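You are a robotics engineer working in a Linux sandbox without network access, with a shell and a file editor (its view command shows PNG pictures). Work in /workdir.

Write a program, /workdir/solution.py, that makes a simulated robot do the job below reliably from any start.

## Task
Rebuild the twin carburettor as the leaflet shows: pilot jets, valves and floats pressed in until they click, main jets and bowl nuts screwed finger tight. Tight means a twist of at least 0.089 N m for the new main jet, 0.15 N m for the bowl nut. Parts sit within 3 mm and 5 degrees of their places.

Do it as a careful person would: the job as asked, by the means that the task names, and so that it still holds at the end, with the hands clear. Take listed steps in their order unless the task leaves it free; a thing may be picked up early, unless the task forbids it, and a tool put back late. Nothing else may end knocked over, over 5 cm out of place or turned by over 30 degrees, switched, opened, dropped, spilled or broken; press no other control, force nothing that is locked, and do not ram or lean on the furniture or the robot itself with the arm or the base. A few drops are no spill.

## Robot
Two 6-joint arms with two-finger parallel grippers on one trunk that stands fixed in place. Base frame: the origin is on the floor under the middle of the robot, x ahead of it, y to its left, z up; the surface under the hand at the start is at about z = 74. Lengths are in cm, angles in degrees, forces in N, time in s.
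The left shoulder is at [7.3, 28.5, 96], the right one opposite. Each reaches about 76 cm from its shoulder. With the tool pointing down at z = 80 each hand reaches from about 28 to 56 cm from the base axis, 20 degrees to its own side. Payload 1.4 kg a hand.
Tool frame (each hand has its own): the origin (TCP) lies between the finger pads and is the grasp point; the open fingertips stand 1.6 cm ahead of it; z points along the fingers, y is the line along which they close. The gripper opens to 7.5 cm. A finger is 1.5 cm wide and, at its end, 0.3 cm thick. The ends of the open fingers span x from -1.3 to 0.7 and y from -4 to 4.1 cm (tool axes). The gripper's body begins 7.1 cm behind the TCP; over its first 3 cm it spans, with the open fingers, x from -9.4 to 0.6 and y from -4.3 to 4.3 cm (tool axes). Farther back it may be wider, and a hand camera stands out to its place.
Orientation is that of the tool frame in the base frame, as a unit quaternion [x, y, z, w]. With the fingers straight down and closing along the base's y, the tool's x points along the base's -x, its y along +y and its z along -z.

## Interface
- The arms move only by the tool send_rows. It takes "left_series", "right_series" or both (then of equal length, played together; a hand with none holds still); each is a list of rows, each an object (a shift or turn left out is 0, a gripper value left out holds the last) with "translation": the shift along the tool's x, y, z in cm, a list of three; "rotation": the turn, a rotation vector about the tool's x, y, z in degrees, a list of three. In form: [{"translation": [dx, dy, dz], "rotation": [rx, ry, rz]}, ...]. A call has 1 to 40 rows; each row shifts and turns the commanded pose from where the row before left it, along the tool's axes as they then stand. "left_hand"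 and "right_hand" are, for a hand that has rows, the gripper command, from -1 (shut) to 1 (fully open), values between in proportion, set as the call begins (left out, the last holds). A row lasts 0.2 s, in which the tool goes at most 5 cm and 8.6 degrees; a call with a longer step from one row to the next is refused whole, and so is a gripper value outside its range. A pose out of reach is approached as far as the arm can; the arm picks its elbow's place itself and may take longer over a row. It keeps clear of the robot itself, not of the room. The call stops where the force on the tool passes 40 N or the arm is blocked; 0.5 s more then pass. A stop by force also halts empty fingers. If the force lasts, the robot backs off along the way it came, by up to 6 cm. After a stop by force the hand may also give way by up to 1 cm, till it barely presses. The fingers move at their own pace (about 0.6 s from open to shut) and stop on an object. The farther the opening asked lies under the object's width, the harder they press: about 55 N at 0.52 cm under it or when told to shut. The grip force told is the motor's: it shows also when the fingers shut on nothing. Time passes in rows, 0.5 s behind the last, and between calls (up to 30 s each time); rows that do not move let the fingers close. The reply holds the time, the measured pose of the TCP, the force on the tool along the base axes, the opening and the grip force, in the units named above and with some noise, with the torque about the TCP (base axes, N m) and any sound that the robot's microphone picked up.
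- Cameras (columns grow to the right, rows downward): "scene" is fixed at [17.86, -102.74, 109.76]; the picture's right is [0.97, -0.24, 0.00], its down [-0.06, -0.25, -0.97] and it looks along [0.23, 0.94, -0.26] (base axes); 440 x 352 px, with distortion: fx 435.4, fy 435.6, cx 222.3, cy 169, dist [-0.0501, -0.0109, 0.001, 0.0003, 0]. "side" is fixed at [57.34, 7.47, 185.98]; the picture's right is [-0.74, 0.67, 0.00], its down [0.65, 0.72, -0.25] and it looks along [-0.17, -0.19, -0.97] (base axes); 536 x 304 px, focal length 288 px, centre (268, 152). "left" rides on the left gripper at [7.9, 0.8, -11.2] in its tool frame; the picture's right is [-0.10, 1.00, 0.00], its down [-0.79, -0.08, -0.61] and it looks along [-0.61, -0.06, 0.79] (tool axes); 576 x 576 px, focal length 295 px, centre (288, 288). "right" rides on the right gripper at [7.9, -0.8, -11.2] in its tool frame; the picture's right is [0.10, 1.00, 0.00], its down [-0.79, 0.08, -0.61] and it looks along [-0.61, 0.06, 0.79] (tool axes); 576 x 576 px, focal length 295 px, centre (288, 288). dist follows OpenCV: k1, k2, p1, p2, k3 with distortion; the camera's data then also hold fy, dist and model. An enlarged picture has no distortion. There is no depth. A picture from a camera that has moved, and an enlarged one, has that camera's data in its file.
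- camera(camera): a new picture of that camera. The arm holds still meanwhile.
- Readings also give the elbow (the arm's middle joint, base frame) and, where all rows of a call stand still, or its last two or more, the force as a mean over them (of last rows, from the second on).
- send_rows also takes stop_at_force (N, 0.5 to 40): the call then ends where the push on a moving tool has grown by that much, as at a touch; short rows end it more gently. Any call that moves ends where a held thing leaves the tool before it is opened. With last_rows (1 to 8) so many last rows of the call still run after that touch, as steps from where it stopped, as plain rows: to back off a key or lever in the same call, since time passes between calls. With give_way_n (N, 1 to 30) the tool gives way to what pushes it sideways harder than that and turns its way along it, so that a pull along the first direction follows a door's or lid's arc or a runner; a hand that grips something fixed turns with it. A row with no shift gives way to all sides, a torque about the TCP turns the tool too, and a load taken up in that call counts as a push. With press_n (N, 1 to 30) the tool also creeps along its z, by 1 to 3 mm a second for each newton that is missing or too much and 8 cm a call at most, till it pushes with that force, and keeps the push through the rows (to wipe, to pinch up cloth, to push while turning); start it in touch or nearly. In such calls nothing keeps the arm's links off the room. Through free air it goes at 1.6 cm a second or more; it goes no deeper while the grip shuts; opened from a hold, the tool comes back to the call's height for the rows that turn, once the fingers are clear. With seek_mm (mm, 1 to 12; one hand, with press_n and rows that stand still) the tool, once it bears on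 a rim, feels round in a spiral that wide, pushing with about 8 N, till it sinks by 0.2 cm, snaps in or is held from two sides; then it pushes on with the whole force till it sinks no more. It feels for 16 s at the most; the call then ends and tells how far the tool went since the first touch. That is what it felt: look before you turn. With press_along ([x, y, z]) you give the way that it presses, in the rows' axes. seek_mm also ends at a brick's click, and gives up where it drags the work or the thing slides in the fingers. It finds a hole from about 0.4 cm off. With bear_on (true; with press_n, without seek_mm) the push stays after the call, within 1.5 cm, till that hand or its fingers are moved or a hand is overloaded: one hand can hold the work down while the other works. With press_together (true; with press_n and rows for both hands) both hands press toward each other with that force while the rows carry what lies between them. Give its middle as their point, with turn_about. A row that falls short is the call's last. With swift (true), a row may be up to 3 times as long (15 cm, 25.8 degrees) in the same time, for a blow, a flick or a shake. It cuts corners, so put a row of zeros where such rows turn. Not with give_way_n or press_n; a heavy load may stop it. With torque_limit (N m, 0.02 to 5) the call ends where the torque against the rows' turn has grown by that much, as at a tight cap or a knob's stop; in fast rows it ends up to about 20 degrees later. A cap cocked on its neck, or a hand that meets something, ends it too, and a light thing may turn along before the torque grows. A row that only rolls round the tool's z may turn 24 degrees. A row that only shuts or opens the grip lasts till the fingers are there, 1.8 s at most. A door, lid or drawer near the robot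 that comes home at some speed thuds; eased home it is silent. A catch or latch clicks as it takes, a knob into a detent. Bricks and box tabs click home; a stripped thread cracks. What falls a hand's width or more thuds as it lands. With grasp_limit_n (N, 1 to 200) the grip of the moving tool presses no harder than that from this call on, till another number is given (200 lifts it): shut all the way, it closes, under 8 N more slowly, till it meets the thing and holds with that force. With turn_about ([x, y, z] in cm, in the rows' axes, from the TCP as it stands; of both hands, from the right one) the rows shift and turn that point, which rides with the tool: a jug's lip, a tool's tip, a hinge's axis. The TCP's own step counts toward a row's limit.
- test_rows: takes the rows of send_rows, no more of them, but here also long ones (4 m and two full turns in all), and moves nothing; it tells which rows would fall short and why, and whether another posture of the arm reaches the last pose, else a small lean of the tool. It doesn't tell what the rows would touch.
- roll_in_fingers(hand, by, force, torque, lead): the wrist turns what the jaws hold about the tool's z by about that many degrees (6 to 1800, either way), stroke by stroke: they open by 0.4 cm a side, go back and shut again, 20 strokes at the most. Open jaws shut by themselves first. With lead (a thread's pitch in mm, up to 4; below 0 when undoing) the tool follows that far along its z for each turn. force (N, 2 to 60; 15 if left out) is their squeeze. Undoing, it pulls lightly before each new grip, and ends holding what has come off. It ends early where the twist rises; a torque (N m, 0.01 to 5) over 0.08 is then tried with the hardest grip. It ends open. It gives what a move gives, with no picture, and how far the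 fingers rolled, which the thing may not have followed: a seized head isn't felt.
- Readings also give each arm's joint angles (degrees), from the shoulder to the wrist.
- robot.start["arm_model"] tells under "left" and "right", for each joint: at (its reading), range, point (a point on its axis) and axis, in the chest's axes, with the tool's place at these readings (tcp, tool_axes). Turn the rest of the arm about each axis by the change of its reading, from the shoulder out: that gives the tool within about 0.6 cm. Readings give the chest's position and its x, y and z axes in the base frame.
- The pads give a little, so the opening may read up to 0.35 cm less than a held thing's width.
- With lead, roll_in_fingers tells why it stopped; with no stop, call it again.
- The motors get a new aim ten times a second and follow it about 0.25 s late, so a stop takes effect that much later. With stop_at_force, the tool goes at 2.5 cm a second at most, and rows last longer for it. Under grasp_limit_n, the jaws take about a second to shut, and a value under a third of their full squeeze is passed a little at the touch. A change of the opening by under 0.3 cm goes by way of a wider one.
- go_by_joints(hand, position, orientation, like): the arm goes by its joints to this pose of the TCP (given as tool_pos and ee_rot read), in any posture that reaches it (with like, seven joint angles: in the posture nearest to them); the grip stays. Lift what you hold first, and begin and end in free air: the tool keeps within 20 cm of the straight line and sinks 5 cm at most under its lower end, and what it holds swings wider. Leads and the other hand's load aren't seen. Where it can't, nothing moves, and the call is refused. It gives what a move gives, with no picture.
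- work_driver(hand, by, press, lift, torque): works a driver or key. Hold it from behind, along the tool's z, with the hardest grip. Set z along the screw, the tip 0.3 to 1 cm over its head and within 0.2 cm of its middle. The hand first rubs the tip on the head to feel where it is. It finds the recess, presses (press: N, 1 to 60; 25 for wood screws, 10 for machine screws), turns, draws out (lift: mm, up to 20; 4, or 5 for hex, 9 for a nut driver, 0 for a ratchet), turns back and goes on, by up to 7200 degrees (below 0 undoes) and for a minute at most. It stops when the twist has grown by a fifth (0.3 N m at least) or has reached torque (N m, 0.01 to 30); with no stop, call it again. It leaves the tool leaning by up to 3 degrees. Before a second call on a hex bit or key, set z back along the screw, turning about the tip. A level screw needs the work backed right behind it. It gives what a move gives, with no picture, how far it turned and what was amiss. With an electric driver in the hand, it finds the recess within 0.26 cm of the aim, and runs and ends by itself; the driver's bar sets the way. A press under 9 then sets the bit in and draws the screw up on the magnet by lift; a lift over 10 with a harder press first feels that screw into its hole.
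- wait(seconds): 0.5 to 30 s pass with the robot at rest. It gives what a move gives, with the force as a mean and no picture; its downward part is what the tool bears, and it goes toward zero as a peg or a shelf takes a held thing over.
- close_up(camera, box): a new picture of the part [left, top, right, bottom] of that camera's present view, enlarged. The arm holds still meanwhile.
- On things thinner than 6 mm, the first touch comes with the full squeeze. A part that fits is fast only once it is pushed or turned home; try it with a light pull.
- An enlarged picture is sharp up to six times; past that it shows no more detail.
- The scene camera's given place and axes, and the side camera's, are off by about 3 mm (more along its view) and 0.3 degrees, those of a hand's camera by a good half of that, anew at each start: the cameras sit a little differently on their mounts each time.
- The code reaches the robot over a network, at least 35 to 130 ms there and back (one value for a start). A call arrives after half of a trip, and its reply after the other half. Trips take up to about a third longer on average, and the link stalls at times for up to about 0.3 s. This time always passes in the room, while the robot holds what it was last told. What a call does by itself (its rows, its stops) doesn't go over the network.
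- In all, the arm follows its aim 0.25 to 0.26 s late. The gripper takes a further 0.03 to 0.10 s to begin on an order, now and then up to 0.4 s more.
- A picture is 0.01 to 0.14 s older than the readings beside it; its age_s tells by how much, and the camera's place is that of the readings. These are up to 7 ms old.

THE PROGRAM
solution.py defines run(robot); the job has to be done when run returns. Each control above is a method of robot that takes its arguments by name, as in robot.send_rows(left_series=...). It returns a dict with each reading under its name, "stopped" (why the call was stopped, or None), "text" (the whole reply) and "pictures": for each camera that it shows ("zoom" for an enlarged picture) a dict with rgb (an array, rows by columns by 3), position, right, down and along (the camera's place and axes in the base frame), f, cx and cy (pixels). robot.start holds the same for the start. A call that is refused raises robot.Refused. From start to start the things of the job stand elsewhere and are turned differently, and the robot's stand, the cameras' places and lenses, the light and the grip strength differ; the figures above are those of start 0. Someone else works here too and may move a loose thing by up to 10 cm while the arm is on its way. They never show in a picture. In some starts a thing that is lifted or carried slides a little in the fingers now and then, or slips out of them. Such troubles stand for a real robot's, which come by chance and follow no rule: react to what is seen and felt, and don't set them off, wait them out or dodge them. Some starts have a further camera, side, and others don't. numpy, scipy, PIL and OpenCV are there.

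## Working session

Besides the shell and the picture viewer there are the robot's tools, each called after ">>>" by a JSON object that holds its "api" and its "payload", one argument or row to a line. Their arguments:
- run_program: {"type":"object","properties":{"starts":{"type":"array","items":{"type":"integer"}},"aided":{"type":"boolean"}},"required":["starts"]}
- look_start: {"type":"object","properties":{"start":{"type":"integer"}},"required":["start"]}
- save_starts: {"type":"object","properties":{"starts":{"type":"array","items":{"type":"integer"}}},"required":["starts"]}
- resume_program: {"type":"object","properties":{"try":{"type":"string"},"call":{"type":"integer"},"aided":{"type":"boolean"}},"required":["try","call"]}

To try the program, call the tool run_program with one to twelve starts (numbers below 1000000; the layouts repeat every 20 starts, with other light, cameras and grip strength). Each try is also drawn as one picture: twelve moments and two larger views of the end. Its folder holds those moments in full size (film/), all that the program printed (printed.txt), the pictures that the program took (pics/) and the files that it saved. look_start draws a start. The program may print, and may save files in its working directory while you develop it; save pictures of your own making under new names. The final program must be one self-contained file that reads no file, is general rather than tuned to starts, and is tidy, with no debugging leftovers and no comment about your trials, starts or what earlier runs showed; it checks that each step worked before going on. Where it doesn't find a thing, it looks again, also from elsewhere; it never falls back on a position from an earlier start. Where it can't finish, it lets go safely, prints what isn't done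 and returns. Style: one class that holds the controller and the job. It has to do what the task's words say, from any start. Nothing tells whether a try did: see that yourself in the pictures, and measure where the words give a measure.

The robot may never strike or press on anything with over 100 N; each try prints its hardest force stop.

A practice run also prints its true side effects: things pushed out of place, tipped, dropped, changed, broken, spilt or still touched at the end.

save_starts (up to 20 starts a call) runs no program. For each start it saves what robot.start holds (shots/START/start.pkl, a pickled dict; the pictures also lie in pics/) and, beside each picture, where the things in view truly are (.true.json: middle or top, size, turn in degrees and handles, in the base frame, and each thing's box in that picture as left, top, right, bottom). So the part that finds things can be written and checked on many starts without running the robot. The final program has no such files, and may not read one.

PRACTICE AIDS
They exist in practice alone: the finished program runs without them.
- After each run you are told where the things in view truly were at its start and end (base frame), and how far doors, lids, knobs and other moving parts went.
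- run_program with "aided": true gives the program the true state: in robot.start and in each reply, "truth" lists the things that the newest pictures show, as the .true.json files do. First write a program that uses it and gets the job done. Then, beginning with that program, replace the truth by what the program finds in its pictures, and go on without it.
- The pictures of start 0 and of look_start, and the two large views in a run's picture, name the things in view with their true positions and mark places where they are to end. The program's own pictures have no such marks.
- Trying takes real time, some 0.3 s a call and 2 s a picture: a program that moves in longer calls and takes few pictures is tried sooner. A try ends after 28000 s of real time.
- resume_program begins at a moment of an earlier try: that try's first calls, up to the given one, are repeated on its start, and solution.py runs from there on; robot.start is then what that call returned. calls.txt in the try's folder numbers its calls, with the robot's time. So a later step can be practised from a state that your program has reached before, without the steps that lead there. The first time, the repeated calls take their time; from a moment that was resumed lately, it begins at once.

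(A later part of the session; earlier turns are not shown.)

```bash
cd /workdir; grep -n "===== gasket" runs/027_start32/log.txt; awk '/===== gasket 0/{f=1} f' runs/027_start32/log.txt | sed 's/  */ /g;s/\b0\././g' | grep -v settled | head -36 | cut -c1-140; ls runs/027_start32/v | grep jpg | tail -32 | head -8 | tr '\n' ' '
```

```text
410:615 t974 ===== gasket 0 0
615 t974 ===== gasket 0 0
615 t974 PLAN [43.4 4.5 75.8] up 1.00 [r 10/.56>10/-.03 c9 @[42.1 -8.3 84.8]]
617 t980 locate [-. -.08 .07] [-.4 -. -. ] share .80 len 74.2
623 t984 locate [-.1 .04 .01] [.1 . .1] share .77 len 74.0
625 t987 shut 6.53 21.6 [ . -.04 .14]
626 t989 bring 3.85 -.03 [30. 37. -9. 53. -5. 32.]
628 t993 held [.14 .01 .38] [-.2 -.2 -.3] share .75 len 70.4
628 t993 bring 3.92 -.05 [30. 37. -8. 53. -5. 32.]
629 t993 carb [-.02 .03 -.07] [-. . .] share .66 len 211.2
632 t996 carb [ .03 -.01 . ] [.1 .1 .1] share .66 len 163.5
635 t998 hover [ .07 -.03] h 1.92 tilt .2 F [-.2, .5, .0] Tz .02 op 6.57
636 t1000 lower 0 [-.12 -.13] h 1.31 tilt .1 F [-.8, .0, .7] Tz .0 op 6.57
637 t1001 lower 0 [-.04 .01] h .98 tilt .2 F [.3, -.4, 1.1] Tz .0 op 6.57
638 t1003 lower 0 [-.03 -.03] h .60 tilt .2 F [-.2, -.1, 1.8] Tz -.01 op 6.57
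639 t1004 lower 0 [-.01 -.08] h .58 tilt .3 F [-1.6, -2.2, 2.7] Tz .02 op 6.57
640 t1006 lower 1.7 [-.07 -.02] h .56 tilt .2 F [-1.5, -.8, 6.6] Tz -.04 op 6.57
641 t1008 lower 3.4 [-.06 -.07] h .56 tilt .4 F [-1.5, .0, 9.0] Tz -.03 op 6.57
643 t1010 held [-.01 . .02] [ .4 . -. ] share .75 len 70.4
644 t1010 carb [ .04 -.08 .02] [-. -. -.] share .65 len 157.9
646 t1012 hover [.05 .02] h 1.90 tilt .2 F [.4, -1.0, .2] Tz -.01 op 6.57
647 t1014 lower 0 [-.02 -.01] h 1.50 tilt .0 F [.2, -.1, .3] Tz .01 op 6.57
648 t1015 lower 0 [-.02 -.04] h 1.01 tilt .1 F [-.3, .0, 1.2] Tz .04 op 6.57
649 t1016 lower 0 [-.03 -.03] h .59 tilt .3 F [-1.2, -1.0, 2.3] Tz .0 op 6.57
650 t1018 lower 0 [-.03 -.01] h .59 tilt .2 F [-.6, -.3, 4.6] Tz .04 op 6.57
651 t1020 lower 1.7 [-.05 . ] h .55 tilt .2 F [-.7, -2.1, 6.3] Tz .02 op 6.57
652 t1021 lower 3.4 [-.09 .01] h .56 tilt .3 F [-.4, -1.5, 9.0] Tz .01 op 6.57
654 t1024 held [ . . -.01] [ .1 . -. ] share .74 len 70.4
656 t1025 carb [-.03 .07 . ] [ .1 -.1 .1] share .67 len 163.0
661 t1029 hover [-.06 .04] h 2.04 tilt .3 F [-1.1, -.1, -.3] Tz -.03 op 6.57
662 t1030 lower 0 [ .05 -.09] h 1.58 tilt .2 F [-.2, .2, .8] Tz -.02 op 6.57
663 t1031 lower 0 [ .07 -.09] h .97 tilt .2 F [.5, .3, .2] Tz -.02 op 6.57
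664 t1033 lower 0 [ .03 -.01] h .63 tilt .3 F [1.0, .3, 2.6] Tz -.05 op 6.57
665 t1034 lower 0 [ .04 -.02] h .61 tilt .4 F [.4, -.5, 3.5] Tz -.06 op 6.57
666 t1036 lower 1.7 [ .03 -.04] h .54 tilt .2 F [-.3, -.3, 5.6] Tz -.09 op 6.57
667 t1037 lower 3.4 [-.01 .01] h .52 tilt .2 F [-.9, .1, 9.2] Tz -.1 op 6.57
669 t1040 held [-. . .01] [ .2 -. . ] share .74 len 70.4
0615_locate.jpg 0617_locate.jpg 0623_locate.jpg 0628_held.jpg 0629_carb.jpg 0632_carb.jpg 0643_held.jpg 0644_carb.jpg 
```

```bash
cd /workdir && dev/lg 027 26 55 85 170 | grep -v -E "lower|settled" | head -12; echo; awk '/===== float valve 0/{f=1} f' runs/027_start26/log.txt | sed 's/  */ /g;s/\b0\././g' | grep -v -E "lower|INSPECT|carb" | head -34 | cut -c1-170
```

```text
58 t139 INSPECT [40.2 2.4 74.6] 2 emulsion tube .68 [40.1 2.1 74.4] [-.3 -.9 .1]; emulsion tube .66 [40.1 2.2 74.4] [-.3 -.9 .1]; emulsion tube .63 [40.1 2.1 74.3] [-.3 -
58 t139 PLAN [40.1 2.1 74.4] up .10 [r 49/-.01>-35/-.05 c19 @[56.3 -6. 84.1]]
61 t160 locate [ .1 -.16 .11] [ .2 1.8 -. ] share .55 len 10.9
62 t160 board [ .17 -.18 .13] [ .1 .1 -.3] share .70 len 193.8
66 t163 locate [-.52 .4 .1 ] [-9.1 -1.6 .7] share .38 len 3.4
66 t163 SETBACK the emulsion tube is not seen between the fingers
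68 t167 ===== emulsion tube 0 1
68 t167 PLAN [40.2 2. 74.5] up .07 [r 51/-.10>-35/-.05 c28 @[56.3 -6. 84.1]]
70 t182 locate [ .05 -.11 -.13] [ .6 -1. . ] share .44 len 10.7
71 t182 board [-.04 -.12 .01] [.1 .1 .1] share .73 len 207.0
77 t187 locate [-.22 .05 -. ] [-.6 .7 . ] share .16 len 7.9
77 t187 SETBACK the emulsion tube is not seen between the fingers

272 t514 ===== float valve 0 0
272 t514 PLAN [48.8 15.5 75.5] up 1.00 [l 10/1.06>10/1.19 c2 @[37.9 9.6 77.4]] [r 30/1.09>30/-.00 c22 @[58. -6.2 84. ]]
275 t552 locate [-.01 .11 .09] [-.4 .2 . ] share .75 len 16.4
277 t554 settled 2 [-.09 -.04 .05]
279 t557 settled 2 [-.03 -.01 .13]
280 t557 locate [-.04 -.06 .06] [-.1 -.1 -. ] share .74 len 16.8
284 t560 settled 4 [-.03 -.05 .03]
285 t562 shut .86 27.2 [-.17 . 1.5 ]
286 t563 bring 1.09 1.16 [-34. 33. 12. 37. -7. 46.]
288 t565 held [ .03 -.06 -.03] [ 1.6 -.3 . ] share .75 len 11.7
288 t565 bring 1.09 1.17 [-33. 34. 11. 38. -7. 36.]
291 t569 settled 2 [.04 .07 .05]
297 t578 rose [ .06 -.18 3. ] 1.76
298 t578 locate [ .08 -.03 -.03] [-.1 -.2 . ] share .74 len 16.4
298 t578 PLAN [38.1 9.5 78.3] up 1.00 [r 30/1.08>30/-.00 c22 @[58. -6.2 84. ]]
301 t619 locate [ .1 -.13 -.1 ] [. .6 . ] share .68 len 17.8
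303 t621 settled 2 [.03 .02 .01]
304 t622 settled 1 [ .04 .06 -.11]
305 t622 locate [-.05 .03 . ] [ . -.1 . ] share .67 len 18.2
309 t625 settled 4 [ . -.05 -.04]
 # 310 send_rows None ['heard: thud, thud']
310 t627 shut .0 33.9 [ .05 -. 1.56]
 # 311 send_rows None ['heard: thud']
311 t628 SETBACK the fingers missed the float valve
313 t632 ===== float valve 0 1
313 t632 PLAN [38.2 9.4 78.2] up 1.00 [r 30/.99>30/-.00 c22 @[58. -6.2 84. ]]
315 t666 locate [ 1.66 .39 -.15] [ .2 -.2 . ] share .15 len 18.3
315 t666 SETBACK the float valve is not where it was
317 t671 ===== float valve 0 2
371 t765 FOUND ['bowl nut', 'float valve'] [[39.3, -6.0, 74.6], [38.1, -8.1, 75.4], [61.8, -21.6, 75.4], [61.8, 34.8, 74.6], [63.3, -3.6, 74.6], [67.2, 18.6, 74.6], [64.8
402 t862 PLAN [ 47.1 -49.6 74.9] up 1.00 [r 30/1.04>30/-.00 c22 @[58. -6.1 84. ]]
404 t895 locate [-.1 -.04 .06] [ .2 -.1 -. ] share .64 len 15.7
407 t899 settled 3 [-.03 .05 -.08]
411 t902 settled 4 [ .07 -.03 .09]
```

```bash
cd /workdir && for s in 36 37; do echo == $s; awk '/===== float valve 1/{f=1} f' runs/027_start$s/log.txt | sed 's/  */ /g;s/\b0\././g' | grep -v -E "lower|INSPECT|carb|settled|FOUND" | head -56 | cut -c1-170; done
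```

```text
== 36
247 t443 ===== float valve 1 0
340 t654 locate [-.65 -.27 .02] [.1 .1 . ] share .52 len 3.4
340 t654 SEATED? [ .21 -.67 .02 .1 .12 . ]
343 t658 locate [-.1 -.6 -.04] [-.1 .4 . ] share .20 len 15.7
346 t662 locate [-.35 .33 .11] [ .2 -.2 -. ] share .33 len 15.3
349 t668 locate [ .13 -.43 .06] [-. .3 -. ] share .34 len 15.3
349 t668 SETBACK the float valve does not sit in its place
349 t668 ===== float valve 1 1
349 t668 PLAN [ 41.6 -11. 84.9] up 1.00 [r 0/-.11>0/.04 c20 @[ 42.3 -10.7 84. ]]
351 t686 locate [-.18 .66 .14] [-.1 . -. ] share .49 len 3.0
355 t690 out of sight
357 t692 shut .0 9.8 [ .11 -. 1.49]
358 t693 SETBACK the fingers missed the float valve
360 t697 ===== float valve 1 2
414 t793 PLAN [ 41.4 -10.3 85.1] up 1.00 [r -5/-.15>-5/1.16 c23 @[ 31.9 -30.9 74.8]] [r 5/1.17>5/.11 c8 @[ 42.4 -10.7 84. ]]
416 t828 locate [-.06 -.35 .05] [-. -.1 . ] share .58 len 2.6
419 t830 out of sight
423 t834 shut .0 2.8 [ .13 -. 1.53]
424 t840 SETBACK the fingers missed the float valve
426 t844 ===== float valve 1 3
426 t844 PLAN [ 41.4 -10.7 85.1] up 1.00 [r 10/-.15>10/.07 c55 @[ 42.4 -10.7 84. ]]
428 t861 out of sight
428 t861 SETBACK the float valve is not where it was
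430 t865 ===== float valve 1 4
592 t1246 locate [-.71 -.31 .05] [.3 .3 . ] share .60 len 2.6
592 t1246 SEATED? [ .25 -.73 .05 .34 .29 . ]
595 t1250 locate [-.12 -.45 .09] [. .3 . ] share .32 len 15.1
598 t1254 locate [-.35 .33 .12] [ .1 -.2 -. ] share .33 len 15.6
601 t1259 locate [ .16 -.57 .04] [-.1 .4 -. ] share .19 len 16.0
601 t1259 SETBACK the float valve does not sit in its place
601 t1259 ===== float valve 1 5
654 t1357 PLAN [ 41. -12.5 85. ] up 1.00 [r -10/.04>-10/.01 c23 @[ 41.8 -12.1 84. ]]
656 t1391 locate [.57 .47 .12] [-.2 .1 -. ] share .24 len 10.8
656 t1391 SETBACK the float valve is not where it was
CRASH Traceback (most recent call last):
 File "solution.py", line 2096, in run
 s.rebuild()
 ~~~~~~~~~^^
 File "solution.py", line 1990, in rebuild
 if attempt == 10 or not (self.attempt(self.do_step, kind, chamber, attempt) or self.free_hands()):
 ~~~~~~~~~~~~^^^^^^^^^^^^^^^^^^^^^^^^^^^^^^^^^^^^^^
 File "solution.py", line 2072, in attempt
 if s.fails>=MAXFAILS: raise Exception('too many setbacks')
 ^^^^^^^^^^^^^^^^^^^^^^^^^^^^^^^^^^^^
Exception: too many setbacks

656 t1391 END 5 cpu 228.87 mem 330
== 37
227 t383 ===== float valve 1 0
227 t383 PLAN [ 31.1 -26.5 74.5] up .01 [r 9/.29>10/.24 c4 @[37.7 -8.5 74.5]] [r 50/.12>-40/.87 c13 @[ 35.9 -17.6 77.4]] [r 25/1.01>25/.04 c16 @[52.7 -3.6 84.1]]
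230 t422 locate [ .03 .07 -. ] [-.6 -.2 . ] share .74 len 10.8
231 t422 board [ .38 .1 -.01] [ . -. -.1] share .66 len 73.8
235 t425 locate [ .01 -.01 -.02] [ .1 .3 -. ] share .80 len 10.3
238 t428 shut .84 40.5 [.04 . 1.56]
239 t430 bring 2.77 .15 [34. 38. 17. 27. -6. 34.]
241 t433 held [ .11 -. -.05] [-.1 -.7 . ] share .78 len 9.3
241 t433 bring 2.41 .22 [34. 38. 17. 28. -5. 34.]
251 t446 rose [.24 .19 2.65] 1.75
252 t446 locate [ .01 -.08 .11] [-.2 -1.4 . ] share .70 len 10.8
252 t446 PLAN [36.8 -8.6 74.6] up .02 [r 49/.19>-40/.88 c12 @[ 36.3 -17.4 77.4]] [r 25/1.03>25/.04 c16 @[52.7 -3.6 84.1]]
254 t480 locate [ .02 .27 -.32] [-.1 -1. -. ] share .45 len 7.7
255 t480 board [-.05 .38 -.1 ] [.1 . .1] share .81 len 79.2
255 t480 PLAN [36.8 -8.3 74.3] up .04 [r 33/-.09>-55/.60 c20 @[ 36.2 -17.1 77.4]] [r 25/1.13>25/.04 c16 @[52.7 -3.6 84.1]]
257 t512 locate [ .06 -.16 .25] [-.1 1.9 . ] share .63 len 9.1
258 t512 board [ .12 -.16 .02] [ . . -.] share .72 len 78.3
267 t519 locate [-.06 .02 -.01] [ .2 -. -. ] share .69 len 8.6
270 t522 shut .86 32.0 [.07 . 1.46]
271 t524 bring 11.34 .53 [ 55. 42. 37. 18. -55. -81.]
273 t532 held [-.04 .04 -.06] [-.2 -.4 . ] share .81 len 10.6
273 t532 bring 10.41 .56 [ 55. 42. 37. 18. -55. -81.]
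281 t544 rose [-.1 -.09 2.66] 1.75
282 t544 locate [-.01 -.18 .04] [ .5 -2.8 -. ] share .78 len 15.2
282 t544 PLAN [ 36.5 -17.2 78.1] up 1.00 [r 25/.96>25/.04 c16 @[52.7 -3.6 84.1]]
285 t580 locate [ .13 -.38 .15] [.1 .5 . ] share .73 len 17.8
291 t584 locate [ .01 .05 -. ] [. . .] share .68 len 18.6
294 t587 shut .86 30.5 [-.03 . 1.5 ]
295 t589 bring 13.2 .05 [ 32. 58. -46. 63. -20. 51.]
297 t594 held [ .14 -.06 .17] [-.7 -1. . ] share .68 len 13.6
297 t594 bring 18.31 -.02 [ 32. 57. -45. 62. -19. 51.]
 # 302 send_rows stopped in row 2 (right hand): the arm was blocked (hand on something outside); the commanded pose is now the measured one []
302 t598 SETBACK stopped in row 2 (right hand): the arm was blocked (hand on something outside); the commanded pose is now the measured one
305 t602 held [-.02 . .02] [-.5 .4 . ] share .66 len 13.8
314 t622 rose [-.03 .08 2.68] 1.75
315 t622 locate [.02 .03 .01] [-.4 .6 . ] share .68 len 17.4
315 t622 ===== float valve 1 1
315 t622 PLAN [ 36.7 -17. 78.3] up 1.00 [l 30/1.15>30/-.01 c23 @[53.1 -3.4 84.2]]
318 t663 locate [-.22 -.12 .01] [-.6 .1 . ] share .64 len 18.7
324 t668 locate [-. -. -.01] [-. . .] share .65 len 18.9
332 t675 shut .86 31.7 [ .08 -. 1.39]
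333 t676 bring 17.71 -.01 [-37. 58. -43. 47. 8. -13.]
335 t680 held [-.1 .03 .13] [ .8 -.4 . ] share .64 len 14.6
335 t680 SETBACK the float valve lies awkwardly in the fingers
338 t684 held [-.01 . .01] [ . -.1 -. ] share .61 len 14.6
348 t702 rose [-.01 -.2 3.07] 1.75
349 t702 locate [ .07 -.05 -.13] [-.4 -.1 . ] share .69 len 17.8
349 t702 ===== float valve 1 2
404 t799 PLAN [ 36.6 -17.5 78.3] up 1.00 [r 25/1.14>25/.04 c20 @[52.7 -3.7 84.1]]
406 t833 locate [ .3 .07 -.01] [ .2 -.3 . ] share .70 len 17.9
409 t835 locate [ .02 .03 -.06] [-. -. .] share .71 len 18.5
418 t842 shut .84 40.3 [.14 . 1.6 ]
420 t844 held [.05 .06 .04] [-1.2 -.1 . ] share .65 len 14.4
420 t844 bring 18.59 -.02 [ 26. 57. -44. 60. 19. -44.]
422 t849 held [-. -.01 .01] [ .1 . -. ] share .68 len 14.4
422 t849 bring 17.64 -.02 [ 26. 56. -43. 60. 19. -44.]
```

```bash
cd /workdir; ls; wc -c src/*; ls runs | tail -20
```

```text
dev
pics
runs
shots
solution.py
src
src_026
start0
  7887 src/a_geometry.py
  5606 src/b_shapes.py
  8402 src/c_vision.py
 11954 src/d_things.py
  4599 src/e_calibration.py
 15514 src/f_finding.py
 14658 src/g_planning.py
  8279 src/h_control.py
 23516 src/i_handling.py
  5463 src/j_job.py
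105878 total
023_start8
024_start19
024_start2
024_start8
025_start19
025_start2
026_start1
026_start10
026_start11
026_start12
026_start15
026_start17
026_start6
027_start24
027_start26
027_start30
027_start31
027_start32
027_start36
027_start37
```

```bash
cd /workdir; cat src/h_control.py src/j_job.py
```

```text
from g_planning import *


# ---------------------------------------------------------------- the robot and the job

# Poses of the left tool as x, y, z, yaw and pitch; the right one mirrors them.
PARKED = (22, 45, 100, 43, 5)
OUTLOOKS = ((26, 42, 100, 0, 0), (38, 44, 103, 10, 22), (41, 38, 100, -75, 20), (40, 26, 101, 75, 25),
            (40, 17, 104, -10, 27), (42, 5, 102, -75, 25), (27, 12, 100, 0, 0), (33, 14, 97, -110, 0))


class Rebuilder:
    """Drives the two arms and does the job. A step that does not work out raises RuntimeError."""

    def __init__(self, robot):
        self.robot, self.reading = robot, robot.start
        self.arms = {hand: Record(hand=hand, trim=np.zeros(len(TRIM_SPREAD)), swing=0.0, joints=None, command=None,
                                  lag=np.zeros(6), held=None, mishaps=[]) for hand in HANDS}
        self.things, self.carb, self.clicked = [Record(kind=STAND, pose=np.eye(4), chamber=None)], None, False
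        self.chance, self.inspected, self.slides = np.random.default_rng(0), [], 0
        self.note(robot.start)
        for arm in self.arms.values():
            arm.mount = arm.given_mount = inverse(arm.read) @ camera_pose(robot.start["pictures"][arm.hand])

    # ------------------------------------------------------------ moving

    def note(self, reading):
        self.reading = reading
        self.clicked |= any(line.startswith("heard") and ("snap" in line or "click" in line)
                            for line in reading.get("text", "").splitlines())
        for hand, arm in self.arms.items():
            arm.read = shift(*reading[hand + "_tool_pos"])
            arm.read[:3, :3] = Rotation.from_quat(reading[hand + "_ee_rot"]).as_matrix()
            joints = backward(hand, arm.read)
            if arm.joints is not None:
                arm.swing = float(np.clip(arm.swing + math.degrees(joints[0] - arm.joints[0]) / 0.105, -1, 1))
            arm.joints, arm.opening = joints, reading[hand + "_opening"]
            arm.tool = true_tool(hand, arm.trim, joints, arm.swing)

    def send(self, arm, poses, opening=None, pace=4.0, rest=0, load=0, **options):
        """Leads the tool through these true poses, by at most pace (cm) a row, and then rests for some rows.

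        load: the push (N) with which the pads are to bear down there; the soft joints are wound up by that much.
        Tells whether it got through; a stop is a failure, except at a torque limit or a part that has clicked home.
        """
        steps, command = [], arm.joints if arm.command is None else arm.command
        last = forward(arm.hand, command + arm.lag)
        for pose in poses:
            before, command = command, read_joints(arm.hand, arm.trim, pose, arm.swing)
            if load:
                command += load_torques(arm.hand, backward(arm.hand, pose), apply(pose, PAD), -load * UP) / JOINT_STIFFNESS
            arm.lag = dragged(arm.lag, command, 3 * (command - before))
            aim = forward(arm.hand, command + arm.lag)
            whole = offset(last, aim)
            for between in blend(last, aim, max(1, math.ceil(max(length(whole[:3]) / pace, length(whole[3:]) / 8.4)))):
                steps.append(offset(last, between))
                last = between
        if poses:
            arm.command = command if load else None
        rows = [{"translation": step[:3].tolist(), "rotation": step[3:].tolist()}
                for step in steps + [np.zeros(6)] * rest]
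        if opening is not None:
            options[arm.hand + "_hand"] = min(1.0, opening / 3.75 - 1)
        for first in range(0, len(rows), 40):
            self.note(self.robot.send_rows(**{arm.hand + "_series": rows[first:first + 40]}, **options))
            if why := self.reading["stopped"]:
                arm.command, arm.lag = None, np.zeros(6)
                if "torque grew" in why or load and self.clicked and "blocked" in why:
                    return False
                raise RuntimeError(why)
        arm.lag = dragged(arm.lag, command, 0.4 * (command - arm.joints))
        return True

    def swing_to(self, arm, pose, **options):
        start, end = backward(arm.hand, arm.tool), backward(arm.hand, pose)
        count = 1 + int(np.degrees(abs(end - start).max()) / 5)
        return self.send(arm, [forward(arm.hand, joints) for joints in np.linspace(start, end, count + 1)[1:]], **options)

    # ------------------------------------------------------------ seeing

    def picture(self, arm, box):
        taken = self.robot.close_up(camera=arm.hand, box=box)["pictures"]["zoom"]
        view = Record(hand=arm.hand, rgb=np.asarray(taken["rgb"], np.uint8), f=taken["f"], cache={}, swing=arm.swing,
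                      centre=np.array([taken["cx"], taken["cy"]]) - 0.5, opening=arm.opening,
                      joints=backward(arm.hand, camera_pose(taken) @ inverse(arm.given_mount)))
        return self.placed(view)

    def placed(self, view):
        """Gives the view the camera's true pose, as far as it is known, and the hand as a screen before it."""
        arm = self.arms[view.hand]
        view.tool = true_tool(arm.hand, arm.trim, view.joints, view.swing)
        view.pose = true_camera(view, arm.trim, arm.mount)
        view.screens = [(hand_shape(round(view.opening, 1)), view.tool, 0.05)]
        return view

    def look(self, arm, point, width):
        """An enlarged picture about width (cm) across around the point, or None where that is out of sight."""
        lens = self.robot.start["pictures"][arm.hand]
        local, size = apply(inverse(arm.tool @ arm.mount), point), len(lens["rgb"])
        middle = size / 2 + lens["f"] * local[:2] / max(local[2], 1.0)
        if middle.min() < 0 or middle.max() > size:
            return None
        side = int(np.clip(width * lens["f"] * length(local) / local[2] ** 2, size / 6, size))
        left, top = (int(value) for value in np.clip(middle - side / 2, 0, size - side))
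        return self.picture(arm, [left, top, left + side, top + side])

    def find_mounts(self, views):
        """Shifts each camera on its hand until the open fingertips are seen where they are."""
        for arm in self.arms.values():
            shifts, tips = [], fingertips(arm.opening)
            own = [self.placed(view) for view in views if view.hand == arm.hand]
            for pair in zip(own[0:10:2], own[1:10:2]):
                pair = [Record(**{**vars(view), "pose": inverse(view.tool) @ view.pose, "screens": [], "cache": {}})
                        for view in pair]
                shifts.append(fit(tips, np.eye(4), pair, [0.2] * 3 + [0] * 3, (0.5, 0.4, 0.3, 0.2, 0.1, 0.05)).pose[:3, 3])
            arm.mount = shift(*-np.median(shifts, axis=0)) @ arm.mount

    def survey(self, scatter):
        """Pictures of the whole bench from both hands, taken from poses that stray by scatter (0 to 1)."""
        views = []
        for arm in self.arms.values():
            self.swing_to(arm, self.outlook(arm, *PARKED), opening=7.5)
        for arm in self.arms.values():
            for outlook in OUTLOOKS:
                pose = self.outlook(arm, *outlook + scatter * self.chance.uniform(-1, 1, 5) * [0, 4, 0, 15, 0])
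                self.swing_to(arm, forward(arm.hand, within_reach(arm.hand, pose)) if scatter else pose, rest=3)
                views += [self.picture(arm, [left, 0, left + 300, 300]) for left in (0, 276)]
            self.swing_to(arm, self.outlook(arm, *PARKED))
        return views

    def calibrate(self, views):
        """Finds the joints' offsets and the cameras' true places, and corrects the views by them."""
        self.find_mounts(views)
        matches = bench_matches(views)
        if len(matches) < 60:
            raise RuntimeError("the bench shows too little pattern to calibrate the arms")
        trims = solve_trims(views, matches, {hand: arm.mount for hand, arm in self.arms.items()})
        for hand, arm in self.arms.items():
            arm.trim = trims[hand]
        self.find_mounts(views)
        self.note(self.reading)
        for view in views:
            self.placed(view)

    @staticmethod
    def outlook(arm, x, y, z, yaw, pitch):
        side = 1 if arm.hand == "left" else -1
        return shift(x, side * y, z) @ pointing(side * yaw, pitch)
    # ------------------------------------------------------------ the job

    def next_carry(self, kind, chamber):
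        """The part for this chamber and its next carry; of two parts, each goes where it is the easier to bring."""
        def chain(part, to, relays):
            return best_chain(self.arms.values(), self.others(part), part, self.seat_of(kind, to), relays)

        def trouble(part, to):
            distance = length((part.pose - self.seat_of(kind, to))[:3, 3])
            return min(40, chain(part, to, 0).cost) + distance / 20 - 100 * (distance < 5 and to == chamber)

        parts = self.loose(kind)
        if len(parts) > 1:
            parts.sort(key=lambda part: trouble(part, chamber) - trouble(part, 1 - chamber))
        for part in parts:
            if carries := chain(part, chamber, 3).carries:
                self.show("plan", part, carries)
                return part, carries[0], len(carries) == 1
        self.make_room(parts[0])
        raise RuntimeError(f"a board was in the way of the {kind.name}")

    def fetch(self, kind, chamber):
        """Brings a part of that kind over its seat; gives the arm that holds it."""
        for _ in range(8):
            part, carry, last = self.next_carry(kind, chamber)
            arm = self.use(carry.hand)
            if not self.pick(arm, part, carry):
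                continue
            self.bring(arm, seat_station if last else rest_station, carry.end.pose)
            if last:
                return arm
            self.put_down(arm, carry.end.pose)
        raise RuntimeError(f"the {kind.name} does not get to its seat")

    def install(self, kind, chamber):
        part = self.fitted(kind, chamber)
        if part is None:
            arm = self.fetch(kind, chamber)
            part = arm.held
            self.insert(arm, chamber)
            part.chamber = chamber
        else:
            arm = self.take_head(part) if kind.twist else self.press_again(part)
        if kind.twist:
            arm = self.screw(arm)
        else:
            self.let_go(arm, kind.release, 3)
        self.check_seated(arm, part)
        if kind is VALVE:
            self.check_seated(self.arm_at_work(), self.fitted(TUBE, chamber))

    def free_hand(self, arm):
        """After a failure: draws the hand up, and sets what it still holds down on a free spot."""
        part = arm.held
        arm.mishaps.append(arm.tool)
        self.send(arm, [arm.tool], rest=8)
        if part and arm.opening < part.width / 2:
            arm.held, self.things = None, self.others(part) if part.chamber is None else self.things
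        elif part and (part.chamber is not None or arm.opening > part.width):
            self.let_go(arm, part.kind.release, 2)
        self.send(arm, [forward(arm.hand, within_reach(arm.hand, raised(arm.tool, 3)))], pace=0.8)
        if arm.held:
            self.attempt(self.locate_held, arm)
            station, way = best_refuge(arm, self.others(part))
            self.travel(arm, raised(way.tool, station.lift))
            self.put_down(arm, station.pose)

    def free_hands(self):
        """Tells whether both hands could be emptied and drawn clear."""
        return all([any(self.attempt(self.free_hand, arm) for _ in range(3))
                    for arm in self.arms.values() if arm.held or arm.tool[2, 3] < BENCH + RIM + 8])

    def attempt(self, step, *arguments):
        """Tells whether the step worked out."""
        try:
            step(*arguments)
        except (RuntimeError, self.robot.Refused) as failure:
            print("Setback:", failure)
            self.trace("SETBACK", failure)
            return False
        return True

    def do_step(self, kind, chamber, attempt):
        """Installs a part; it looks over the bench first where none is known, and now and then after a setback."""
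        self.trace("=====", kind.name, chamber, attempt)
        count = sum(thing.kind is kind for thing in self.things)
        if (count < 2 or attempt % 3 == 2) if attempt else not (self.loose(kind) or self.fitted(kind, chamber)):
            self.search(kind, attempt)
        if self.loose(kind) or self.fitted(kind, chamber):
            self.install(kind, chamber)
        else:
            self.look_in_seat(kind, chamber)
        self.save(kind, chamber)

    def look_in_seat(self, kind, chamber):
        """A part that is nowhere on the bench may be in its seat after all."""
        part = Record(kind=kind, pose=self.seat_of(kind, chamber), chamber=chamber, done=False)
        self.things.append(part)
        self.check_seated(None, part)
        part.done = not kind.twist

    def steps_left(self):
        return [step for step in itertools.product(LEAFLET_ORDER, (0, 1)) if not getattr(self.fitted(*step), "done", False)]

    def rebuild(self):
        attempts = collections.Counter()
        while left := self.steps_left():
            kind, chamber = left[0]
            attempt = attempts[kind.name, chamber]
            attempts[kind.name, chamber] += 1
            if attempt == 10 or not (self.attempt(self.do_step, kind, chamber, attempt) or self.free_hands()):
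                break
        if not any(arm.held for arm in self.arms.values()):
            self.attempt(self.use, None)
        print("Not done: " + ", ".join(f"{HANDS[chamber]} {kind.name}" for kind, chamber in left) if left
              else "The carburettor is rebuilt.")


def run(robot):
    Rebuilder(robot).rebuild()
```

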